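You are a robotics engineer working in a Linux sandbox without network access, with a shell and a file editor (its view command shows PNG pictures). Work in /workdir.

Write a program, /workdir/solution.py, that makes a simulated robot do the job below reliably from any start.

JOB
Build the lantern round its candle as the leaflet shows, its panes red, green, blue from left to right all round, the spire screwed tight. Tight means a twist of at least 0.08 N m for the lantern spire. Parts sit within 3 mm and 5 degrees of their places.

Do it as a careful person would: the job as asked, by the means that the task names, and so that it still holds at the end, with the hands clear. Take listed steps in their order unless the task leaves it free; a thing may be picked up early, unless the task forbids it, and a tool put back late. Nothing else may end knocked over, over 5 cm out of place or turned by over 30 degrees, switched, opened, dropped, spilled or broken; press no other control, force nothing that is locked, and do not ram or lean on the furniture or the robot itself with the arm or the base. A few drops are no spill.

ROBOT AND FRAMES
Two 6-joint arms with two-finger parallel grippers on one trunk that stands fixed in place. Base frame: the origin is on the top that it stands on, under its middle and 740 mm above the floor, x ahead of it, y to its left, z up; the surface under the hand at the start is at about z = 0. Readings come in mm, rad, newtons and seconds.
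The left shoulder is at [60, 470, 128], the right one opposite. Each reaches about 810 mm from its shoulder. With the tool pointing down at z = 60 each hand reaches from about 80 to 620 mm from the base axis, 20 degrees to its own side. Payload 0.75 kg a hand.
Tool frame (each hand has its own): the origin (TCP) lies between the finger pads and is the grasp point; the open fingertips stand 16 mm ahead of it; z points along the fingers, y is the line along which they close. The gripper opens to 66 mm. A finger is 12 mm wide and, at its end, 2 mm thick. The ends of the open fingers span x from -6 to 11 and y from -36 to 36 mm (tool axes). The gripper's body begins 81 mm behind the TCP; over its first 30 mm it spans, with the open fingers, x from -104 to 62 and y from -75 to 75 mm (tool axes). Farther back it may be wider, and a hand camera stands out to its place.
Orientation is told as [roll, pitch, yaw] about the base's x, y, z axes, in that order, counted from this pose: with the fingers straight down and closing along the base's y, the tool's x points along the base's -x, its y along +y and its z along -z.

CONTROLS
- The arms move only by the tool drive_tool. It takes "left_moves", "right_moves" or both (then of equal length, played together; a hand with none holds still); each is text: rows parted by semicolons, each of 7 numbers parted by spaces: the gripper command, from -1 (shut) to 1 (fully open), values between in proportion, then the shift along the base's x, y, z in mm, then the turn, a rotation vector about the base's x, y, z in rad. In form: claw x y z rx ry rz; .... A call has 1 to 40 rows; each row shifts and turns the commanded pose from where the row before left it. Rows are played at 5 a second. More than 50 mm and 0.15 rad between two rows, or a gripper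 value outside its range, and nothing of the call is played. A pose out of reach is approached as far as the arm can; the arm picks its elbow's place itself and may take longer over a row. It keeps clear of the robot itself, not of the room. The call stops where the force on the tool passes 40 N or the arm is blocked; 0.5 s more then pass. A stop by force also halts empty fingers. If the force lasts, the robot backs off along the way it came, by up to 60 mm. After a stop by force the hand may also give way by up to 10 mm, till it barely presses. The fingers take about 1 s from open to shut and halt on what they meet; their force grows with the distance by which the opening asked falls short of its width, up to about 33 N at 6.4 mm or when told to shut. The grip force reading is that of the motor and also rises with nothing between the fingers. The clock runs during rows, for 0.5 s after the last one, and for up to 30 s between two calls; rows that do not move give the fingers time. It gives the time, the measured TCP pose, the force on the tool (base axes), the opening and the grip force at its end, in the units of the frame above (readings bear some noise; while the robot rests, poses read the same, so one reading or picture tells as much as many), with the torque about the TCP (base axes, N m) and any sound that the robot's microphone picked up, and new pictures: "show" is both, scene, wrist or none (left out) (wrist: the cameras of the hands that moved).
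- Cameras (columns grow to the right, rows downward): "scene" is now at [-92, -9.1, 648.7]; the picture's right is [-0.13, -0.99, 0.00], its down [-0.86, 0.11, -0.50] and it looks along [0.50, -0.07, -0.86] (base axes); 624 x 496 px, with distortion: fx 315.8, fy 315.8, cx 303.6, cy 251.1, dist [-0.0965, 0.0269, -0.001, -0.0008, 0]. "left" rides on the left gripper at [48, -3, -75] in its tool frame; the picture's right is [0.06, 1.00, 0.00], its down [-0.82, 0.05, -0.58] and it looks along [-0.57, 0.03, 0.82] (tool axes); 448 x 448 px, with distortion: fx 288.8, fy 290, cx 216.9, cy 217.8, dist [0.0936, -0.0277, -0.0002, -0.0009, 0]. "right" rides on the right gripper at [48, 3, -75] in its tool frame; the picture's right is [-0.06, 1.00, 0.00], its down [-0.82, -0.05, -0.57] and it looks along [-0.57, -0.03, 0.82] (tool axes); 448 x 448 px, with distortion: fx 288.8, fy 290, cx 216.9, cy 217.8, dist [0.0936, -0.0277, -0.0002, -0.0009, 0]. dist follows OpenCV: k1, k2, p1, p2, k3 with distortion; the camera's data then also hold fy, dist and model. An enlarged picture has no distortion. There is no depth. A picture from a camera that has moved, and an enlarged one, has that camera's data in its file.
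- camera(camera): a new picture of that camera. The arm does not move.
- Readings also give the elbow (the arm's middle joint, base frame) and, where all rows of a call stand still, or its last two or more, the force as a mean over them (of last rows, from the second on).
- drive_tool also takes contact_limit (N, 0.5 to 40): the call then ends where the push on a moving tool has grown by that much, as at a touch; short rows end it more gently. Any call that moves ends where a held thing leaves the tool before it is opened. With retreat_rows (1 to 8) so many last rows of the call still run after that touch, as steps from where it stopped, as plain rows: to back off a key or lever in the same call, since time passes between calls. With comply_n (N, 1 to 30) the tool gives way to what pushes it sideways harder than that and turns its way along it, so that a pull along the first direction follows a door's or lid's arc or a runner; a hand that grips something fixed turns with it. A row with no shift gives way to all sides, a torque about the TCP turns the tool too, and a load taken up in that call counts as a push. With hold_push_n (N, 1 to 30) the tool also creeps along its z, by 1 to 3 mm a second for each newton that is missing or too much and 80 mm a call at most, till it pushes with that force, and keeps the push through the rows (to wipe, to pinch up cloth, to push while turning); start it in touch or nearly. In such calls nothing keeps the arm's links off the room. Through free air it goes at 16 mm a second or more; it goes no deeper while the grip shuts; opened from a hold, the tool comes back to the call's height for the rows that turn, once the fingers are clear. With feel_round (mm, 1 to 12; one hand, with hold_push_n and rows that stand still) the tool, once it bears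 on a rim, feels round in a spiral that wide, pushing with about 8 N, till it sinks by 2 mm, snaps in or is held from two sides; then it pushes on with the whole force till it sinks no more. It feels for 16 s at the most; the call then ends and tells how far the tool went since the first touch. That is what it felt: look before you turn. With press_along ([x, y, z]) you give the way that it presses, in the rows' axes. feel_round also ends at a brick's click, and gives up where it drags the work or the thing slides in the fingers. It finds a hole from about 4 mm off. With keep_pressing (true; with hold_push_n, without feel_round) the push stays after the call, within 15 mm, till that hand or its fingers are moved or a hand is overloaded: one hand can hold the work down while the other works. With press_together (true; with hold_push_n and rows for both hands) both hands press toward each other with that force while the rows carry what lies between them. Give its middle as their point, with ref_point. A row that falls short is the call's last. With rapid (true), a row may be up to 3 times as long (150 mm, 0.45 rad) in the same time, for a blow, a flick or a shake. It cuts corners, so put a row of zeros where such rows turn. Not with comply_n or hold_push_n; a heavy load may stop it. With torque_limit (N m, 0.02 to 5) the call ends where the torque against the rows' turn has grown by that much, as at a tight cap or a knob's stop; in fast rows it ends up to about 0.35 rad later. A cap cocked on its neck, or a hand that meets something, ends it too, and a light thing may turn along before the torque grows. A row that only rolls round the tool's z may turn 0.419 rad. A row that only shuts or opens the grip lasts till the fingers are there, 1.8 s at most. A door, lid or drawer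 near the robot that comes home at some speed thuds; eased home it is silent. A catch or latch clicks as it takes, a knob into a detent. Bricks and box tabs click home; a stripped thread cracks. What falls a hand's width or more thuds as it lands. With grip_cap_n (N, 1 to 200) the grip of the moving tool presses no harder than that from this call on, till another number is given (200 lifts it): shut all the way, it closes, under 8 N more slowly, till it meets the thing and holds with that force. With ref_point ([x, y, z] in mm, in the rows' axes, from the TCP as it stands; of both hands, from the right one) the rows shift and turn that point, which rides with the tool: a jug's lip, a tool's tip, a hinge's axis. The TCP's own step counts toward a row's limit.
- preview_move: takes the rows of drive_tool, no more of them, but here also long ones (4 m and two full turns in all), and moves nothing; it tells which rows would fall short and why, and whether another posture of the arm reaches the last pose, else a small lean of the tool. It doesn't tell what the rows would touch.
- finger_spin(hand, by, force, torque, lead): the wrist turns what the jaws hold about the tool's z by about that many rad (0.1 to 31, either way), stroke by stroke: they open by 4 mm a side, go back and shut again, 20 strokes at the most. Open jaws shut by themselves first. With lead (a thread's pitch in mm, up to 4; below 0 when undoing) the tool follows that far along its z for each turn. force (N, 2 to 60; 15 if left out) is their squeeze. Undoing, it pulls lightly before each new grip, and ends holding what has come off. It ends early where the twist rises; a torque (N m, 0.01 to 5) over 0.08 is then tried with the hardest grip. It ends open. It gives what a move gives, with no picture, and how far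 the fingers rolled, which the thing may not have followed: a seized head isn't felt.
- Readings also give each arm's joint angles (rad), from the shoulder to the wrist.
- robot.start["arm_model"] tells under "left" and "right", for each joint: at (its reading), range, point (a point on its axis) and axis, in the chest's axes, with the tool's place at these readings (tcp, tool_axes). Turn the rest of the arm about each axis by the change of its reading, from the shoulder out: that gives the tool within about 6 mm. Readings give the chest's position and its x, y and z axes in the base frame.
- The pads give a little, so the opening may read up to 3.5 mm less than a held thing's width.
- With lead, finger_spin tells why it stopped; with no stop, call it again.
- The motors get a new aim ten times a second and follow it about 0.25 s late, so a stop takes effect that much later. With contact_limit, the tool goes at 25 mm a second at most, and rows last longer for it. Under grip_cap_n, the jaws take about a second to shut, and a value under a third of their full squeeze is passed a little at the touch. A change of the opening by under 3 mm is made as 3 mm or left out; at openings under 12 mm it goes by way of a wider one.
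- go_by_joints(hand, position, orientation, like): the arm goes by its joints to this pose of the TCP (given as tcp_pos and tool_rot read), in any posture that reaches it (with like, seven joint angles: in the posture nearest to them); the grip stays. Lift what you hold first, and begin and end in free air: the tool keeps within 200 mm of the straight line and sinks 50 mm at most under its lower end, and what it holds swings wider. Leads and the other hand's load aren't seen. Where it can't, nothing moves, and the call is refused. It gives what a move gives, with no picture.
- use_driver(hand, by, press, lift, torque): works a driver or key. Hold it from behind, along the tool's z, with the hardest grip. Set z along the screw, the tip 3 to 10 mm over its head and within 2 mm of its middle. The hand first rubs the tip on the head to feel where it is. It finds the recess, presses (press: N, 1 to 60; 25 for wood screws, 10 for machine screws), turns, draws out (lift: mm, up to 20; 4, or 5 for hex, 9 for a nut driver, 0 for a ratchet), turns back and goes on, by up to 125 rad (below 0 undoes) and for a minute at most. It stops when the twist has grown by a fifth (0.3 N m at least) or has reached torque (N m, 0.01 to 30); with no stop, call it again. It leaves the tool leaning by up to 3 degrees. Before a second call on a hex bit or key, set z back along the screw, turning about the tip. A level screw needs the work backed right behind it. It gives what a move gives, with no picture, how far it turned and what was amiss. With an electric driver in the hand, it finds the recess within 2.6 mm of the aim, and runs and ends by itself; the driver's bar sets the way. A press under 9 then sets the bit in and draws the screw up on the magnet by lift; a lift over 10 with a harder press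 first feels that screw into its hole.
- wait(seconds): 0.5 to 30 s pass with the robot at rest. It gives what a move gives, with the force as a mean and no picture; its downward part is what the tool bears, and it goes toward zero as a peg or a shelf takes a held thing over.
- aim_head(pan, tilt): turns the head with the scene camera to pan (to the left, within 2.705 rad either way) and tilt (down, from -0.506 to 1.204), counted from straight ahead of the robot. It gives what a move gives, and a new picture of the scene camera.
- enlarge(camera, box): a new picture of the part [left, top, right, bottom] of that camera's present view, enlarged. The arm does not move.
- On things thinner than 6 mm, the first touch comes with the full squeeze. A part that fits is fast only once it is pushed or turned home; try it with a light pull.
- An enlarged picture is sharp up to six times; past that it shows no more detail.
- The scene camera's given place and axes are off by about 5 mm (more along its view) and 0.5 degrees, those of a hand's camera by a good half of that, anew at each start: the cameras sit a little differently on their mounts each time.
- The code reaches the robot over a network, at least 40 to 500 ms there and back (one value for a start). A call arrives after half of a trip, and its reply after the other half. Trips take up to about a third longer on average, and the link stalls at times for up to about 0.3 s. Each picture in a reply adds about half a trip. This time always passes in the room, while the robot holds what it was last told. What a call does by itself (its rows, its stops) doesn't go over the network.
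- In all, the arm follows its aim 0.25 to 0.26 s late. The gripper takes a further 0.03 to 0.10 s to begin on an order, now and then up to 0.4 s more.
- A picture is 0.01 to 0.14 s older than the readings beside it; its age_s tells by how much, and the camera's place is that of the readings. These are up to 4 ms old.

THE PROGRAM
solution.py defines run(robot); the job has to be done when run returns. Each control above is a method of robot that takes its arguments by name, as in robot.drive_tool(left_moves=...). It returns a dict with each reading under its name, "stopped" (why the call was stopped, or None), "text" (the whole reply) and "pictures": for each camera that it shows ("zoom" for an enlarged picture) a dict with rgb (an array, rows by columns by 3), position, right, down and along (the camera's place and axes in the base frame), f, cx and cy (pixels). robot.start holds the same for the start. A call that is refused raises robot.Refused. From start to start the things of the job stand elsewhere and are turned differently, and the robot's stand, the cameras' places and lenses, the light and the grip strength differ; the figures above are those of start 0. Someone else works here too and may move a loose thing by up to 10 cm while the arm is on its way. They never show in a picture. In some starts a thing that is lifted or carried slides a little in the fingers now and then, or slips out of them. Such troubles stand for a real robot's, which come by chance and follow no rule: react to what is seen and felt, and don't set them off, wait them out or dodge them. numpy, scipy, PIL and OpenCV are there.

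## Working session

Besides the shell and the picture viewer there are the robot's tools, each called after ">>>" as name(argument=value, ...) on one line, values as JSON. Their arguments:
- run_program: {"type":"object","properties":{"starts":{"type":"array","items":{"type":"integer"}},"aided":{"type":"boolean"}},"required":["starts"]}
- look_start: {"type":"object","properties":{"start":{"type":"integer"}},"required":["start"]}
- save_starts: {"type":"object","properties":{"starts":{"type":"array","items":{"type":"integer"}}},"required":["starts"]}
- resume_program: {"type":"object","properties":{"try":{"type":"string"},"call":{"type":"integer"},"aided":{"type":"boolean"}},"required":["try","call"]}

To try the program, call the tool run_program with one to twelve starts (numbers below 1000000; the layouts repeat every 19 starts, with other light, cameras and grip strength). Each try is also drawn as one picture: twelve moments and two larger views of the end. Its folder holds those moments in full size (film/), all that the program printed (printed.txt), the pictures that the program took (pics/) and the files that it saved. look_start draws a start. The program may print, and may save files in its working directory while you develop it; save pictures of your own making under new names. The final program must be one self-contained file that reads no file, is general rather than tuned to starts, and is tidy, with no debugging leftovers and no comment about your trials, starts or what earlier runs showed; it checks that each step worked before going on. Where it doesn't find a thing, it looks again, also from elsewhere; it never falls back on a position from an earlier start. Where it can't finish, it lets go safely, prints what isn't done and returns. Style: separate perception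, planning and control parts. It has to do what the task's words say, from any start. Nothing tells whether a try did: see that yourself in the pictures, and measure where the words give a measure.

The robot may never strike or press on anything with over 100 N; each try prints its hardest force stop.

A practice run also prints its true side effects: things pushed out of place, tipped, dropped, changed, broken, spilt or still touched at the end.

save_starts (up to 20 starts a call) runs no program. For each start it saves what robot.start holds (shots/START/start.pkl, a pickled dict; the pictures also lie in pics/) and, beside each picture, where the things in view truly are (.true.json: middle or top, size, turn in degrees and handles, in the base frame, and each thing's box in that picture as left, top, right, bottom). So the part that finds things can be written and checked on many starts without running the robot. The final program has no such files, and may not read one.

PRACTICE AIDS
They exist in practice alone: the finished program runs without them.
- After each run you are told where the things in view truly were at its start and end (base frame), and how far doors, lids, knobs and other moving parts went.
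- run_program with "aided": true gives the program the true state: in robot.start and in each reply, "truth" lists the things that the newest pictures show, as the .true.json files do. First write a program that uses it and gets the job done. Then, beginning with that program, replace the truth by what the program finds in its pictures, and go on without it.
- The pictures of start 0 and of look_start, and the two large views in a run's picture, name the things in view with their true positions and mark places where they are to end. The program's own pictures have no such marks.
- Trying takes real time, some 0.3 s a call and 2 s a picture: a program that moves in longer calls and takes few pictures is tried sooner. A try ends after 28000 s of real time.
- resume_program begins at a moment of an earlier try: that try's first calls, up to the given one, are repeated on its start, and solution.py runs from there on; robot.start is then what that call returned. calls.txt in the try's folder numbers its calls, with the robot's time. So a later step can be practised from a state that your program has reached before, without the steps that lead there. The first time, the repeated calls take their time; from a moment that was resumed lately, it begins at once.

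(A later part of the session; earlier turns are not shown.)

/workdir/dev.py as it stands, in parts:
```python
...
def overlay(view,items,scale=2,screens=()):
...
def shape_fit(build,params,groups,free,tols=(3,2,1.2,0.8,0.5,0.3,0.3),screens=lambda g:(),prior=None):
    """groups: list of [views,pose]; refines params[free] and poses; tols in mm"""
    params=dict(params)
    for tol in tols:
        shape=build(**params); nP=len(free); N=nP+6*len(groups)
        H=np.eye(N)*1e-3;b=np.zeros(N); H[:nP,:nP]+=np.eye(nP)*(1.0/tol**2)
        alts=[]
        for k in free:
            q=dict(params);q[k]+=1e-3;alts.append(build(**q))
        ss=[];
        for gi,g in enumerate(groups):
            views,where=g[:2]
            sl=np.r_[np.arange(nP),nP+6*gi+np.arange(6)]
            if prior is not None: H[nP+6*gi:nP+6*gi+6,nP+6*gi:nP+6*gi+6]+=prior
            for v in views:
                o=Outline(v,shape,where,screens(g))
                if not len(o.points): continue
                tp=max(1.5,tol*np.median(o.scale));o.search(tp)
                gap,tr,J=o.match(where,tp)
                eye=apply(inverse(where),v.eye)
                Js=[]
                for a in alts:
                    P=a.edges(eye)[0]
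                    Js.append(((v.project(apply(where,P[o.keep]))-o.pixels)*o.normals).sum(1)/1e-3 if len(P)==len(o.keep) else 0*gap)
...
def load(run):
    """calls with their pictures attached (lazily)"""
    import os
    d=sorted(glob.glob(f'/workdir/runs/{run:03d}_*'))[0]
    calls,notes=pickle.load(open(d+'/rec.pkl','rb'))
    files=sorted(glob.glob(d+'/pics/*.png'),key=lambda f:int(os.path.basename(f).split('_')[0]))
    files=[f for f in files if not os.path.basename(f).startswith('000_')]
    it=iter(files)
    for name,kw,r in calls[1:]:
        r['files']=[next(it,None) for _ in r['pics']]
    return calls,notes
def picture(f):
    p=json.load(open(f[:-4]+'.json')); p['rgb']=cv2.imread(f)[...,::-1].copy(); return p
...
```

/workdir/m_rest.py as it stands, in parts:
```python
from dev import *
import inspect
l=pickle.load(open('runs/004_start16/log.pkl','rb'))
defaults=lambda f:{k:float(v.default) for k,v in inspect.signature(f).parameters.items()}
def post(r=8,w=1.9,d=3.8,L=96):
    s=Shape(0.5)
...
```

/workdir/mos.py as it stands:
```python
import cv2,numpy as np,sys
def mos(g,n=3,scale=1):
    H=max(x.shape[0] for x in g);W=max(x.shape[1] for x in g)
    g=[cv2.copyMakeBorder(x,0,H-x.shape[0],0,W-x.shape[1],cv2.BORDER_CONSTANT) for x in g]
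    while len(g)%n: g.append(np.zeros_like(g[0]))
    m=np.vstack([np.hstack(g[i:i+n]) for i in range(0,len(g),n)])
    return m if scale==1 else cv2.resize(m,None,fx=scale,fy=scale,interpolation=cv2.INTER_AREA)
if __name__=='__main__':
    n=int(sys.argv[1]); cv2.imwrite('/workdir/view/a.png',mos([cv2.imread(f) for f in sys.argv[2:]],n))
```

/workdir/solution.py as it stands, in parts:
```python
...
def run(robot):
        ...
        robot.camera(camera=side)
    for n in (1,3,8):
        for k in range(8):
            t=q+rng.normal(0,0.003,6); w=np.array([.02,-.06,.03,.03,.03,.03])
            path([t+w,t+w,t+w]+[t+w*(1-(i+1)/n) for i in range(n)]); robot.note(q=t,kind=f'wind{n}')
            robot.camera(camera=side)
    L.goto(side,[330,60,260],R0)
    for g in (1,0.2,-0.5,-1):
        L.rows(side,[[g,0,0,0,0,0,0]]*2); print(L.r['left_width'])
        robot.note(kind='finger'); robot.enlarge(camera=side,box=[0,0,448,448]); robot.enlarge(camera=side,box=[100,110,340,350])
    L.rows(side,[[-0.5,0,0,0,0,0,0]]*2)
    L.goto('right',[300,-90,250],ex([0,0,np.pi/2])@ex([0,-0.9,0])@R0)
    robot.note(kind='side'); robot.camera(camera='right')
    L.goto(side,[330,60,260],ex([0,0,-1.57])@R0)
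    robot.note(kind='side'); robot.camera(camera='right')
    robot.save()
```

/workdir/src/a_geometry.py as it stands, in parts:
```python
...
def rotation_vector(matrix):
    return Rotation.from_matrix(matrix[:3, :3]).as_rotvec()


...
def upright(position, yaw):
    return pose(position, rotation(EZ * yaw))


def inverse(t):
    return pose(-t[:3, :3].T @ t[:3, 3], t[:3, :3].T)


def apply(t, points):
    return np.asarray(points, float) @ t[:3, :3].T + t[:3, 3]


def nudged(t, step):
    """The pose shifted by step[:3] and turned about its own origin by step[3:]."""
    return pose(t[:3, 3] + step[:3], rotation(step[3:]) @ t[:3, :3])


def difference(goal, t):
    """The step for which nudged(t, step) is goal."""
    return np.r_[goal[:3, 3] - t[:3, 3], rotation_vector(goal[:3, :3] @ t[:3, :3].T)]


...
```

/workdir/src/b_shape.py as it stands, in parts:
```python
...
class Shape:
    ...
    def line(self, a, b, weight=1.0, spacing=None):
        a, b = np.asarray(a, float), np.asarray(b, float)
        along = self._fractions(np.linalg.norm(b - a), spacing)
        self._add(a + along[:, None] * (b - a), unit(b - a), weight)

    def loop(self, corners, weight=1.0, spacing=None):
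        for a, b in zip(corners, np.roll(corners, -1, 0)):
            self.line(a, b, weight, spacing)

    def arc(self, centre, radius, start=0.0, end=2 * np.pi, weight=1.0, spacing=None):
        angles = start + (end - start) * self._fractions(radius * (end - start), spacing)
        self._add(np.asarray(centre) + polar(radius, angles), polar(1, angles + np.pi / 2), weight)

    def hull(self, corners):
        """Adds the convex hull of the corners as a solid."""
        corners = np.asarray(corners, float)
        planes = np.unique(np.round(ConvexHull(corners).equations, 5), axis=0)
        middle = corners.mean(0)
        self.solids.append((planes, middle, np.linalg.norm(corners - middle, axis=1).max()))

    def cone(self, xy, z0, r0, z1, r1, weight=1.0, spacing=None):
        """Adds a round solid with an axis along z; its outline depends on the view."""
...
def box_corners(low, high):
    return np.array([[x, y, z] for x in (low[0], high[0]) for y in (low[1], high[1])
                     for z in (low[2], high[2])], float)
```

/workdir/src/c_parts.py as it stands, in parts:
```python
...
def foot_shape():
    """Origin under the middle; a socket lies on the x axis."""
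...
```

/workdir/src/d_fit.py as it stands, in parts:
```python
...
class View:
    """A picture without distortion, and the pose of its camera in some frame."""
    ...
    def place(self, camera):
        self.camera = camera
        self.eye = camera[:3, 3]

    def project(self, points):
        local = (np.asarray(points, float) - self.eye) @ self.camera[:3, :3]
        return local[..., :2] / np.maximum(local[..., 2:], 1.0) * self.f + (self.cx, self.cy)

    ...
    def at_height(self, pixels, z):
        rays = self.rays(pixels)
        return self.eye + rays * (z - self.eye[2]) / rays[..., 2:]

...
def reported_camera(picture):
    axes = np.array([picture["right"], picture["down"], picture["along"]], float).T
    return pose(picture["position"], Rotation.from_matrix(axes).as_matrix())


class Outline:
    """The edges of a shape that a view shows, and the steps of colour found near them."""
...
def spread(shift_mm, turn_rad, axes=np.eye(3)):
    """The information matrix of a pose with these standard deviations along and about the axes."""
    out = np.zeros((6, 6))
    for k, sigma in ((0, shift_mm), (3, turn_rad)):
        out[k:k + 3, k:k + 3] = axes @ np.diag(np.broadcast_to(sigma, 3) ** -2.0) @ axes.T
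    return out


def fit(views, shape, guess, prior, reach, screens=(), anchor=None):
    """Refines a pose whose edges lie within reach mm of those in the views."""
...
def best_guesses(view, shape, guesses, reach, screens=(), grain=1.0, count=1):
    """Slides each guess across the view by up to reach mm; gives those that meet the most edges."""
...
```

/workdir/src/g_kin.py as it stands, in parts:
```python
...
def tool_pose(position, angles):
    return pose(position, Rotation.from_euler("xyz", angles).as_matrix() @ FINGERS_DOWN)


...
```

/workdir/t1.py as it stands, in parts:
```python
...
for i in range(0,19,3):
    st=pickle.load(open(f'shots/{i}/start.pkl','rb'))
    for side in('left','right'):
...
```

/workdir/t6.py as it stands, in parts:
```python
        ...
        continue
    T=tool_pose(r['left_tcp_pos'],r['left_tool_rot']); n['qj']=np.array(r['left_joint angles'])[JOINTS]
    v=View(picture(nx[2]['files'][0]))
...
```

View /workdir/view/a.png

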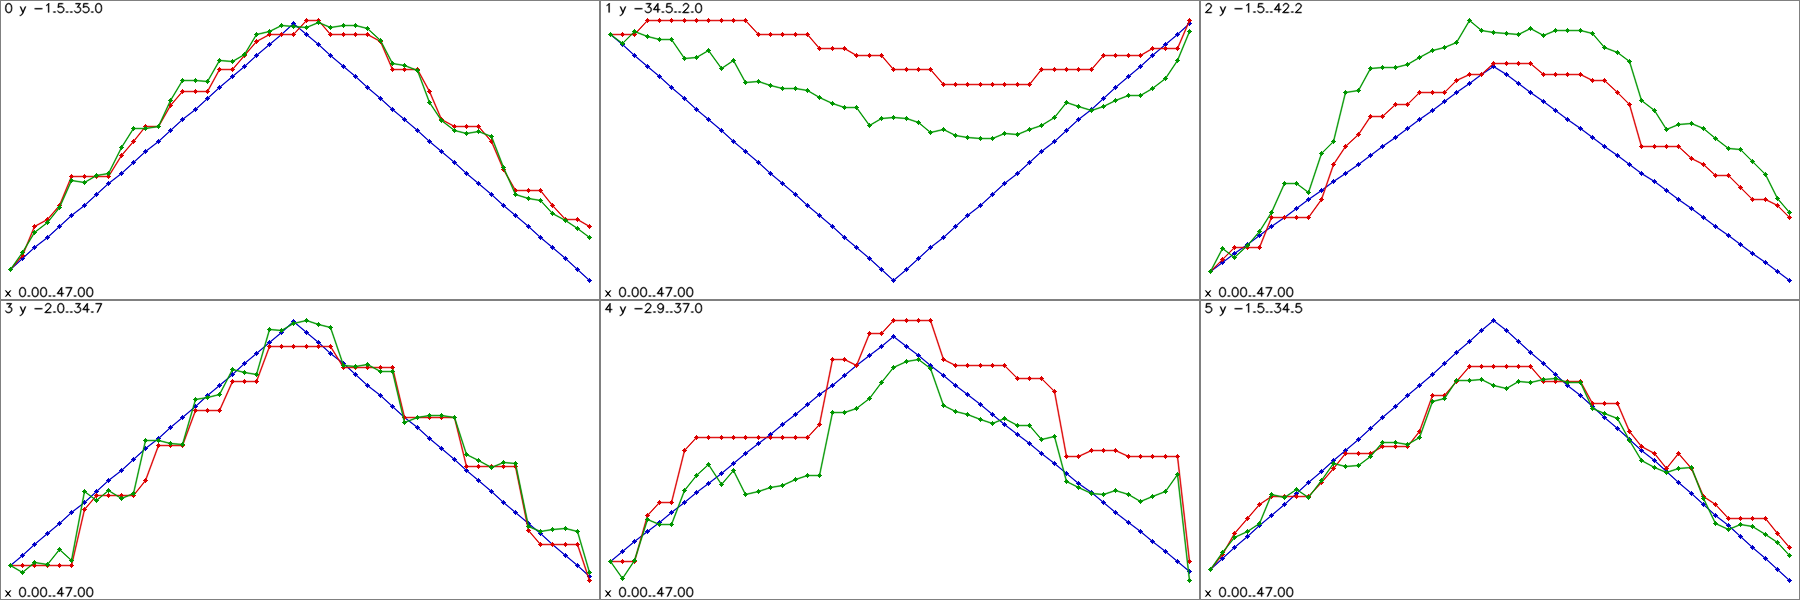

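View /workdir/view/b.png

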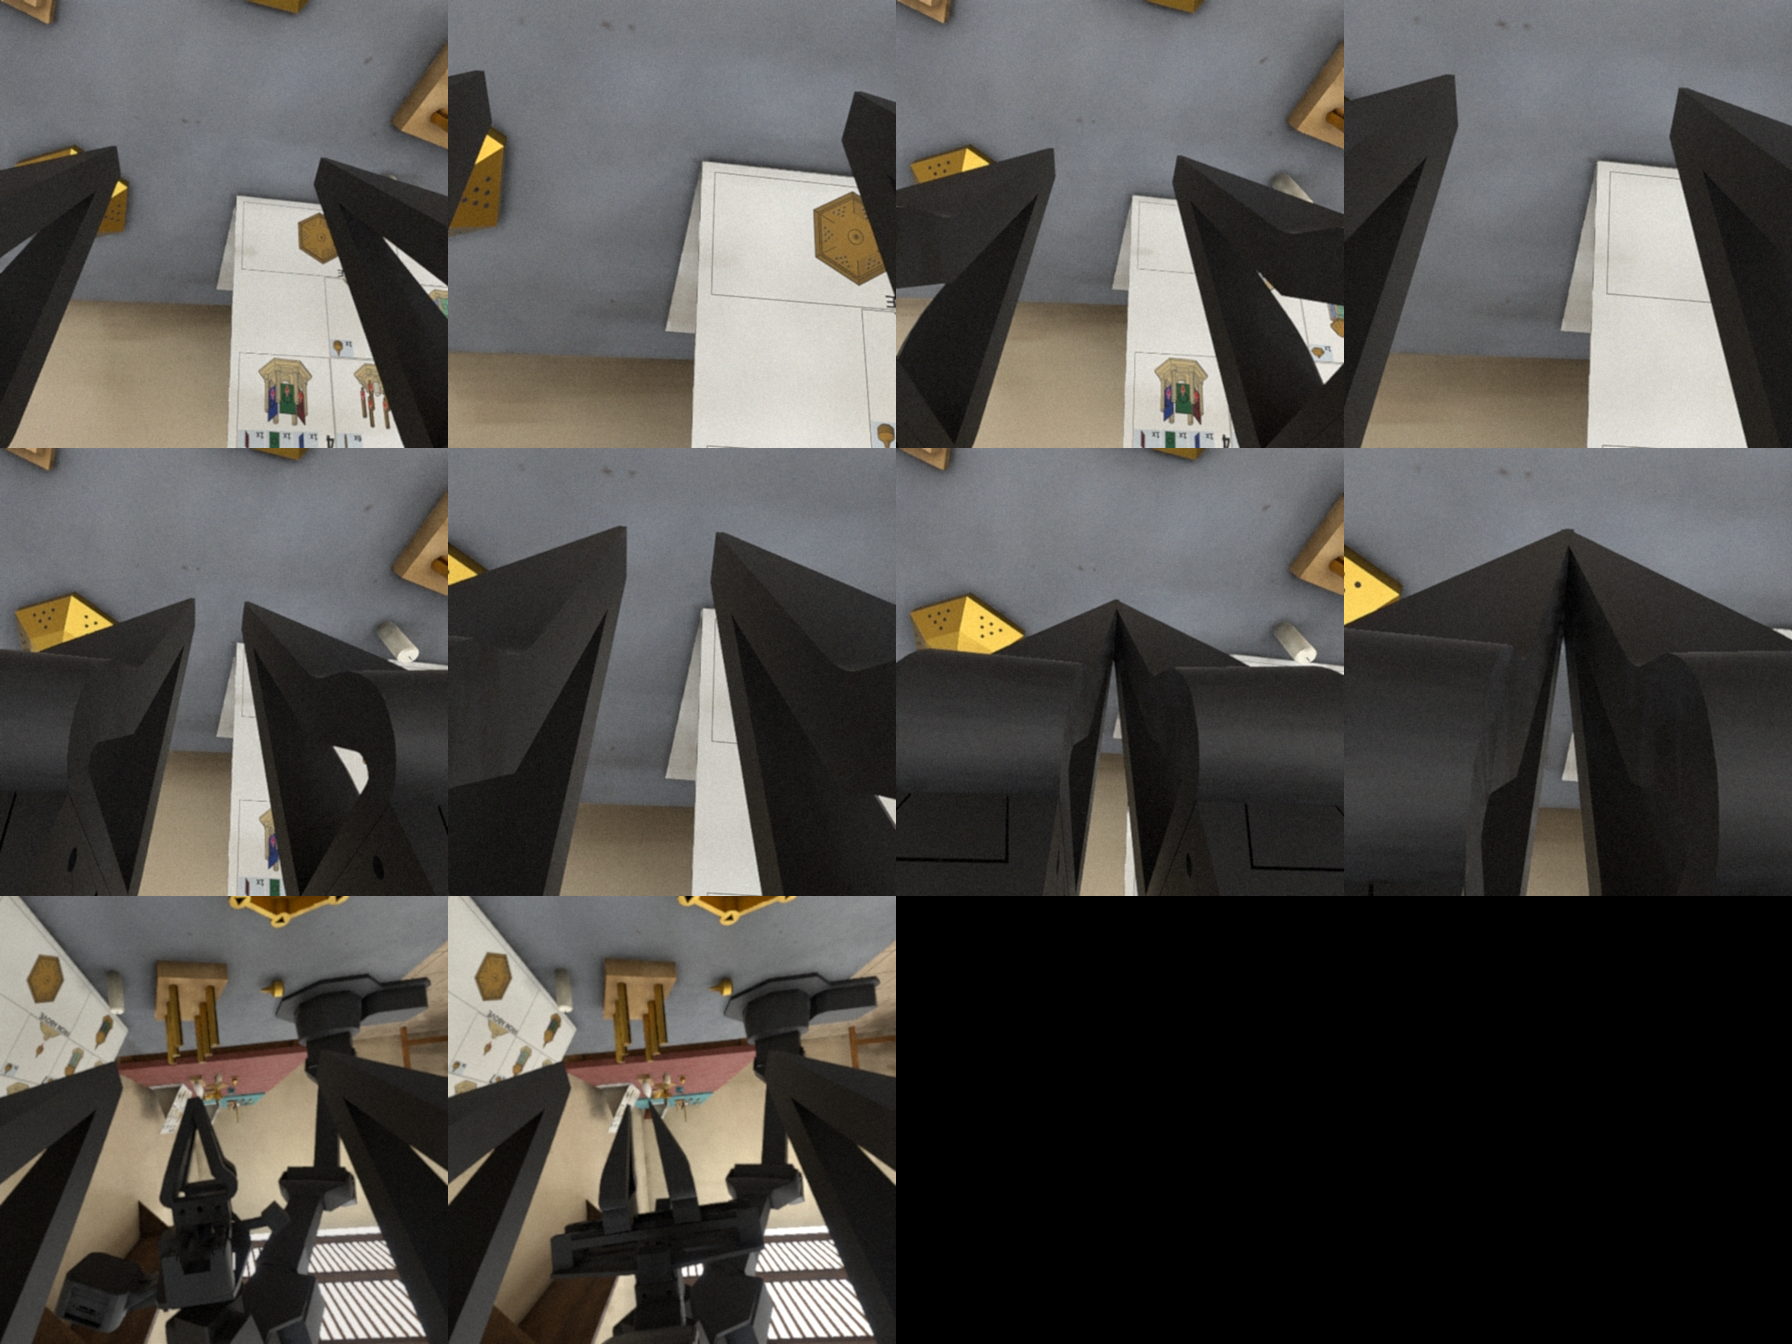

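```bash
cd /workdir; python3 - <<'EOF'
s=open('dev.py').read()
s=s.replace("""        alts=[]
        for k in free:
            q=dict(params);q[k]+=1e-3;alts.append(build(**q))
""","""        cache={}
        def shapes(extra):
            key=str(extra)
            if key not in cache: cache[key]=(build(**params,**extra),[build(**{**params,k:params[k]+1e-3},**extra) for k in free])
            return cache[key]
""").replace("shape=build(**params); nP","nP").replace("""            for v in views:
                o=Outline(v,shape,where,screens(g))""","""            if len(g)>2 and prior is not None: b[nP+6*gi:nP+6*gi+6]+=prior@difference(g[2],where)
            for v in views:
                shape,alts=shapes(getattr(v,'extra',{}))
                o=Outline(v,shape,where,screens(g))""")
s+='''
import inspect
defaults=lambda f:{k:float(v.default) for k,v in inspect.signature(f).parameters.items() if v.default is not inspect._empty}
'''
open('dev.py','w').write(s)
EOF
cat > m_fing.py <<'EOF'
from dev import *
from g_kin import *
def fingers(w,xn=6,xf=-6,t=2,xa=17,ya=12,xc=-12,yc=1,y0=0,zt=16):
    s=Shape(1.0)
    for sg in(-1,1):
        P=lambda x,y,z:(x,sg*(w/2+y),z)
        s.line(P(xn,t,zt),P(xa,ya,-15),spacing=1.01);s.line(P(xn,y0,zt),P(xf,y0,zt),spacing=0.7);s.line(P(xf,y0,zt),P(xc,yc,-15),spacing=1.01)
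    return s
def nominal(st,side): return inverse(tool_pose(st[side+'_tcp_pos'],st[side+'_tool_rot']))@reported_camera(st['pictures'][side])
sts=[pickle.load(open(f'shots/{i}/start.pkl','rb')) for i in range(19)]
NOM={}
for side in('left','right'):
    c=[nominal(s,side) for s in sts]; NOM[side]=nudged(c[0],np.mean([difference(x,c[0]) for x in c],0)); print(NOM[side][:3,3],rotation_vector(NOM[side]).round(4).tolist())
calls,notes=load(6)
V=[]
for n in notes:
    if n['kind']=='finger':
        for k in(1,2):
            v=View(picture(calls[n['call']+k][2]['files'][0]),NOM['left']); v.extra=dict(w=calls[n['call']][2]['left_width'])
            if v.extra['w']>5: V.append(v)
P=defaults(fingers)
G=best_guesses(V[0],fingers(66,**P),[np.eye(4)],8,grain=0.6)[0]
groups=[[V,G,np.eye(4)]]
P=shape_fit(fingers,P,groups,['xf','xa','ya','xc','yc'],tols=(3,3,3,2,2,2,1,1,1,.5,.5),prior=spread(0.3,0.001))
print(difference(groups[0][1],np.eye(4))*[1,1,1,57,57,57])
for st in sts:
    for side in NOM:
        v=View(st['pictures'][side],NOM[side]); v.extra=dict(w=st[side+'_width']); S=fingers(66,**P)
        G=best_guesses(v,S,[np.eye(4)],8,grain=0.6)[0]
        f=fit([v],S,G,spread(3,0.005),4,anchor=np.eye(4))
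        if f.support>0.75: groups.append([[v],f.pose,np.eye(4)])
print(len(groups))
for it in range(3):
    P=shape_fit(fingers,P,groups,['xn','xf','t','xa','ya','xc','yc','y0'],tols=(1,1,.5,.5,.5,.5,.5),prior=spread(1.5,0.003))
    D=np.array([difference(g[1],np.eye(4))*[1,1,1,57,57,57] for g in groups]);print(D.mean(0),D.std(0))
    m=D.mean(0); P['xn']+=m[0];P['xf']+=m[0];P['xa']+=m[0];P['xc']+=m[0]
    for g in groups: g[1]=nudged(g[1],np.r_[-m[0],0,0,0,0,0])
print(D[:10])
cv2.imwrite('view/a.png',mos([overlay(v,[(fingers(**P,**v.extra),groups[0][1])],1) for v in V[:4]]+[overlay(g[0][0],[(fingers(**P,w=66),g[1])],1) for g in groups[1:5]],4))
EOF
python3 m_fing.py
```

```text
[ 47.86  -2.63 -74.92] [-0.4903, -0.4616, 1.4599]
[ 47.65   2.9  -75.71] [-0.4692, -0.498, 1.5744]
rms px 0.25 support 1.00 {'xf': '-4.02+-0.08', 'xa': '12.60+-0.11', 'ya': '14.59+-0.29', 'xc': '-14.63+-0.18', 'yc': '2.93+-0.06'}
[ 3.36  0.61  1.41  0.05  0.03 -0.04]
38
rms px 0.15 support 0.98 {'xn': '8.03+-0.19', 'xf': '-1.85+-0.18', 't': '2.30+-0.28', 'xa': '14.29+-0.19', 'ya': '15.47+-0.27', 'xc': '-13.04+-0.21', 'yc': '3.00+-0.06', 'y0': '-0.11+-0.03'}
[-0.   -0.24  0.59 -0.02  0.    0.03] [1.96 1.43 2.35 0.12 0.1  0.2 ]
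rms px 0.15 support 0.98 {'xn': '8.04+-0.19', 'xf': '-1.85+-0.18', 't': '2.30+-0.28', 'xa': '14.29+-0.19', 'ya': '15.48+-0.27', 'xc': '-13.04+-0.21', 'yc': '3.00+-0.06', 'y0': '-0.11+-0.03'}
[-0.   -0.23  0.59 -0.02  0.    0.03] [1.96 1.43 2.35 0.11 0.1  0.2 ]
rms px 0.15 support 0.98 {'xn': '8.04+-0.19', 'xf': '-1.85+-0.18', 't': '2.30+-0.28', 'xa': '14.29+-0.19', 'ya': '15.48+-0.27', 'xc': '-13.04+-0.21', 'yc': '3.00+-0.06', 'y0': '-0.11+-0.03'}
[-0.   -0.23  0.59 -0.02  0.    0.03] [1.96 1.43 2.35 0.11 0.1  0.2 ]
[[ 1.45  0.62  0.98  0.12 -0.1  -0.04]
 [-0.47 -0.5   2.35 -0.13  0.03  0.28]
 [-3.09  1.71  0.72 -0.05 -0.01 -0.16]
 [ 0.64 -1.74  0.35 -0.1  -0.04  0.31]
 [ 2.65 -0.31  2.63  0.08  0.03 -0.12]
 [ 1.45  0.61  1.16  0.13  0.02 -0.06]
 [ 0.68  0.31 -4.06 -0.23  0.04  0.02]
 [ 1.85  2.39  3.41  0.07  0.08 -0.01]
 [ 1.03  1.21  1.06 -0.2   0.09  0.16]
 [ 2.   -3.05 -0.54  0.11  0.1   0.12]]
```

View /workdir/view/a.png

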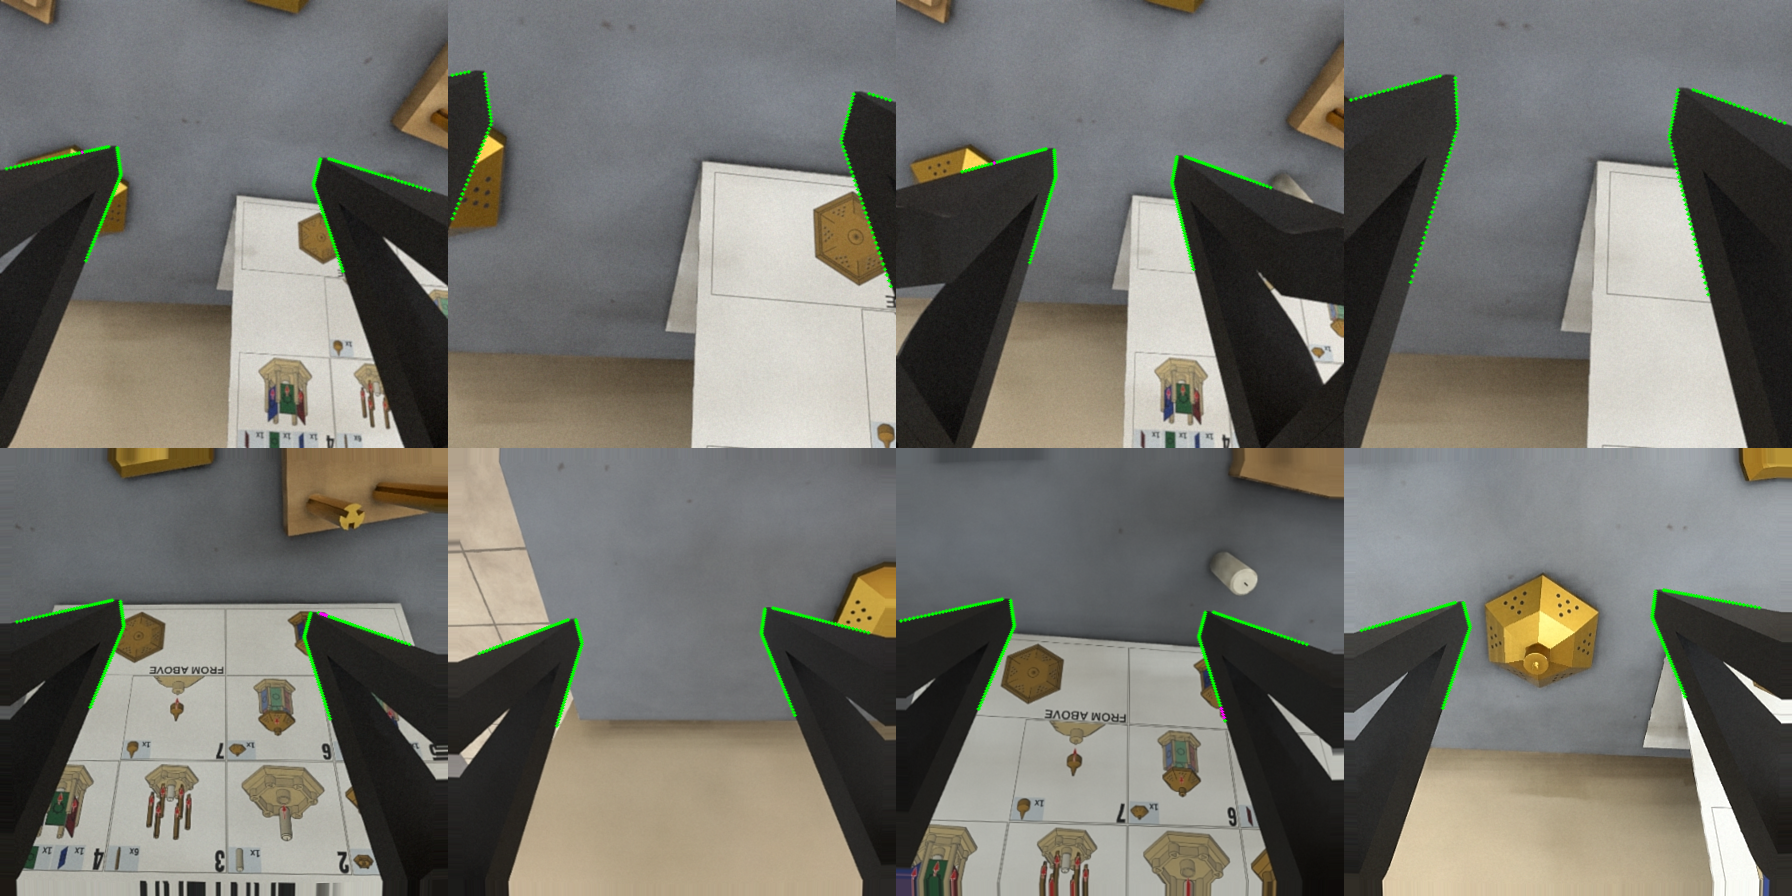

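```bash
cd /workdir
cat > m_rack.py <<'EOF'
from dev import *
from c_parts import *
d='runs/002_start16/pics/'
vs={k:View(picture(d+f'{k:03d}_zoom.png')) for k in (8,9,10,11,12,13,1)}
FOOT=foot_shape(); F=upright([325,91,0],np.radians(-33))
f=fit([vs[8]],FOOT,best_guesses(vs[8],FOOT,[F],20)[0],spread(100,1),3); print(difference(f.pose,F)*[1,1,1,57,57,57],f.support)
for v in vs.values(): v.place(F@inverse(f.pose)@v.camera)
def prack(a=45,b=85,h=26,top=122):
    s=Shape(3)
    for z in(0,h): s.loop(np.array([[a,b,z],[-a,b,z],[-a,-b,z],[a,-b,z]]))
    for x in(-a,a):
        for y in(-b,b): s.line((x,y,0),(x,y,h))
    s.hull(box_corners((-a,-b,0),(a,b,h)))
    for x in(-30,30):
        for y in(-60,0,60): s.cone((x,y),h,8,top,8); s.arc((x,y,top),8,spacing=1.5); s.arc((x,y,h),8,spacing=1.5)
    return s
g=[[[vs[9]],upright([381,389,0],np.radians(32))]]; g[0].append(g[0][1])
P=shape_fit(prack,defaults(prack),g,['a','b','h'],tols=(8,8,6,6,4,4,3,2,2,1,1,.5,.5),prior=spread([3,3,.01],[1e-4,1e-4,.02])); print(g[0][1][:3,3])
ims=[overlay(vs[9],[(prack(**P),g[0][1])],1)]
def boxed(s,lo,hi):
    for z in(lo[2],hi[2]): s.loop(np.array([[lo[0],lo[1],z],[hi[0],lo[1],z],[hi[0],hi[1],z],[lo[0],hi[1],z]]))
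    for x in(lo[0],hi[0]):
        for y in(lo[1],hi[1]): s.line((x,y,lo[2]),(x,y,hi[2]))
    s.hull(box_corners(lo,hi))
def qrack(a=125,b=60,h=10,ra=120,rw=12,rh=28,gap=2,row=35,pitch=82):
    s=Shape(3); boxed(s,(-a,-b,0),(a,b,h))
    for y in(-row,row):
        boxed(s,(-ra,y+gap,h),(ra,y+rw,rh));boxed(s,(-ra,y-rw,h),(ra,y-gap,rh))
        for x in(-pitch,0,pitch): boxed(s,(x-26,y-1.5,10),(x+26,y+1.5,104))
    return s
g=[[[vs[10]],upright([254.3,-250.3,0],np.radians(-61))]]; g[0].append(g[0][1])
print(apply(inverse(g[0][1]),vs[10].at_height(np.array([[1272-1248,270],[1405-1248,472],[1808-1248,266]],float),10)))
P=shape_fit(qrack,defaults(qrack),g,['a','b','ra','rw','rh','row','pitch','gap'],tols=(6,6,4,4,3,3,2,2,1,1,.5,.5),prior=spread([3,3,.01],[1e-4,1e-4,.02])); print(g[0][1][:3,3])
ims+=[overlay(vs[10],[(qrack(**P),g[0][1])],1)]
def candle(r=11,zs=58,rt=9,top=60):
    s=Shape(1); s.cone((0,0),0,r,zs,r); s.cone((0,0),zs,r,top,rt);s.arc((0,0,0),r);s.arc((0,0,zs),r);s.arc((0,0,top),rt); return s
G=best_guesses(vs[13],candle(),[upright([164,47,0],0)],10)[0]
g=[[[vs[13]],upright([*G[:2,3],0],0)]]; g[0].append(g[0][1])
P=shape_fit(candle,defaults(candle),g,['r','zs','rt','top'],tols=(3,3,2,2,1,1,.5,.5),prior=spread([3,3,.01],1e-4)); print(g[0][1][:3,3])
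ims+=[overlay(vs[13],[(candle(**P),g[0][1])],1)]
cv2.imwrite('view/a.png',mos(ims,3))
l=pickle.load(open('runs/004_start16/log.pkl','rb'))
w=View(picture(d+'000_scene.png')); w.place(vs[8].camera)
v=vs[1]
im=v.rgb.min(2)>120
cs,_=cv2.findContours(im.astype(np.uint8),cv2.RETR_EXTERNAL,cv2.CHAIN_APPROX_SIMPLE); c=max(cs,key=cv2.contourArea); q=cv2.approxPolyDP(c,8,True)[:,0].astype(float); print(q)
for z in(0,200,230,260): print(z,v.at_height(q,z)[:,:2].round().tolist())
EOF
python3 m_rack.py
cat > t7.py <<'EOF'
from dev import *
ims=[]
for i in (0,2,6,10,12,15,17,8):
    st=pickle.load(open(f'shots/{i}/start.pkl','rb')); v=View(st['pictures']['scene'])
    X,Y=np.meshgrid(np.arange(760,-60,-2.5),np.arange(600,-600,-2.5),indexing='ij')
    U=v.project(np.stack([X,Y,0*X+15],-1)).astype(np.float32)
    top=cv2.remap(v.rgb,U[...,0],U[...,1],cv2.INTER_LINEAR).astype(np.float32)
    med=np.median(top[100:300,80:400].reshape(-1,3),0); print(i,med)
    n=top/med*110
    hsv=cv2.cvtColor(n/255,cv2.COLOR_RGB2HSV)
    s=cv2.applyColorMap((np.clip(hsv[...,1],0,1)*255).astype(np.uint8),cv2.COLORMAP_JET)
    ims+=[np.vstack([np.clip(n,0,255).astype(np.uint8)[...,::-1],s])]
cv2.imwrite('view/b.png',mos(ims,4))
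EOF
python3 t7.py
```

```text
[-9.13  3.79  6.13 -0.05  0.29  0.34] 0.9674525589419207
rms px 0.44 support 0.84 {'a': '54.74+-0.05', 'b': '84.84+-0.04', 'h': '25.93+-0.06'}
[382.35 388.22  -0.  ]
[[-122.55   57.59   10.  ]
 [-122.48  -59.9    10.  ]
 [ 122.33  -59.4    10.  ]]
rms px 0.41 support 0.62 {'a': '125.41+-0.06', 'b': '60.94+-0.50', 'ra': '115.77+-0.09', 'rw': '12.01+-0.03', 'rh': '23.33+-0.11', 'row': '35.23+-0.02', 'pitch': '81.83+-0.06', 'gap': '2.07+-0.03'}
[ 253.91 -249.88    0.  ]
rms px 0.43 support 1.00 {'r': '10.96+-0.02', 'zs': '58.44+-0.18', 'rt': '8.95+-0.04', 'top': '60.45+-0.19'}
[164.01  47.45   0.  ]
[[  0.  28.]
 [  7. 109.]
 [ 31. 161.]
 [ 18. 170.]
 [ 60. 397.]
 [ 88. 453.]
 [576. 471.]
 [581. 338.]
 [552. 333.]
 [552. 254.]
 [590. 238.]
 [601.  43.]]
0 [[1158.0, 663.0], [995.0, 604.0], [902.0, 550.0], [886.0, 559.0], [565.0, 425.0], [501.0, 384.0], [502.0, -24.0], [663.0, -26.0], [668.0, 1.0], [780.0, 4.0], [806.0, -33.0], [1162.0, -42.0]]
200 [[771.0, 457.0], [658.0, 416.0], [594.0, 379.0], [583.0, 386.0], [362.0, 293.0], [318.0, 265.0], [319.0, -16.0], [430.0, -17.0], [433.0, 1.0], [510.0, 3.0], [528.0, -22.0], [773.0, -28.0]]
230 [[712.0, 426.0], [607.0, 388.0], [548.0, 354.0], [538.0, 360.0], [332.0, 273.0], [291.0, 247.0], [292.0, -15.0], [395.0, -16.0], [398.0, 1.0], [470.0, 3.0], [486.0, -20.0], [715.0, -26.0]]
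260 [[654.0, 395.0], [557.0, 360.0], [502.0, 328.0], [492.0, 333.0], [301.0, 254.0], [264.0, 229.0], [264.0, -14.0], [360.0, -15.0], [363.0, 1.0], [429.0, 3.0], [445.0, -19.0], [656.0, -24.0]]
0 [134. 124. 120.]
2 [101. 102. 106.]
6 [111. 122. 131.]
10 [125. 126. 128.]
12 [112. 115. 121.]
15 [142. 136. 138.]
17 [90. 90. 93.]
8 [101. 105. 108.]
```

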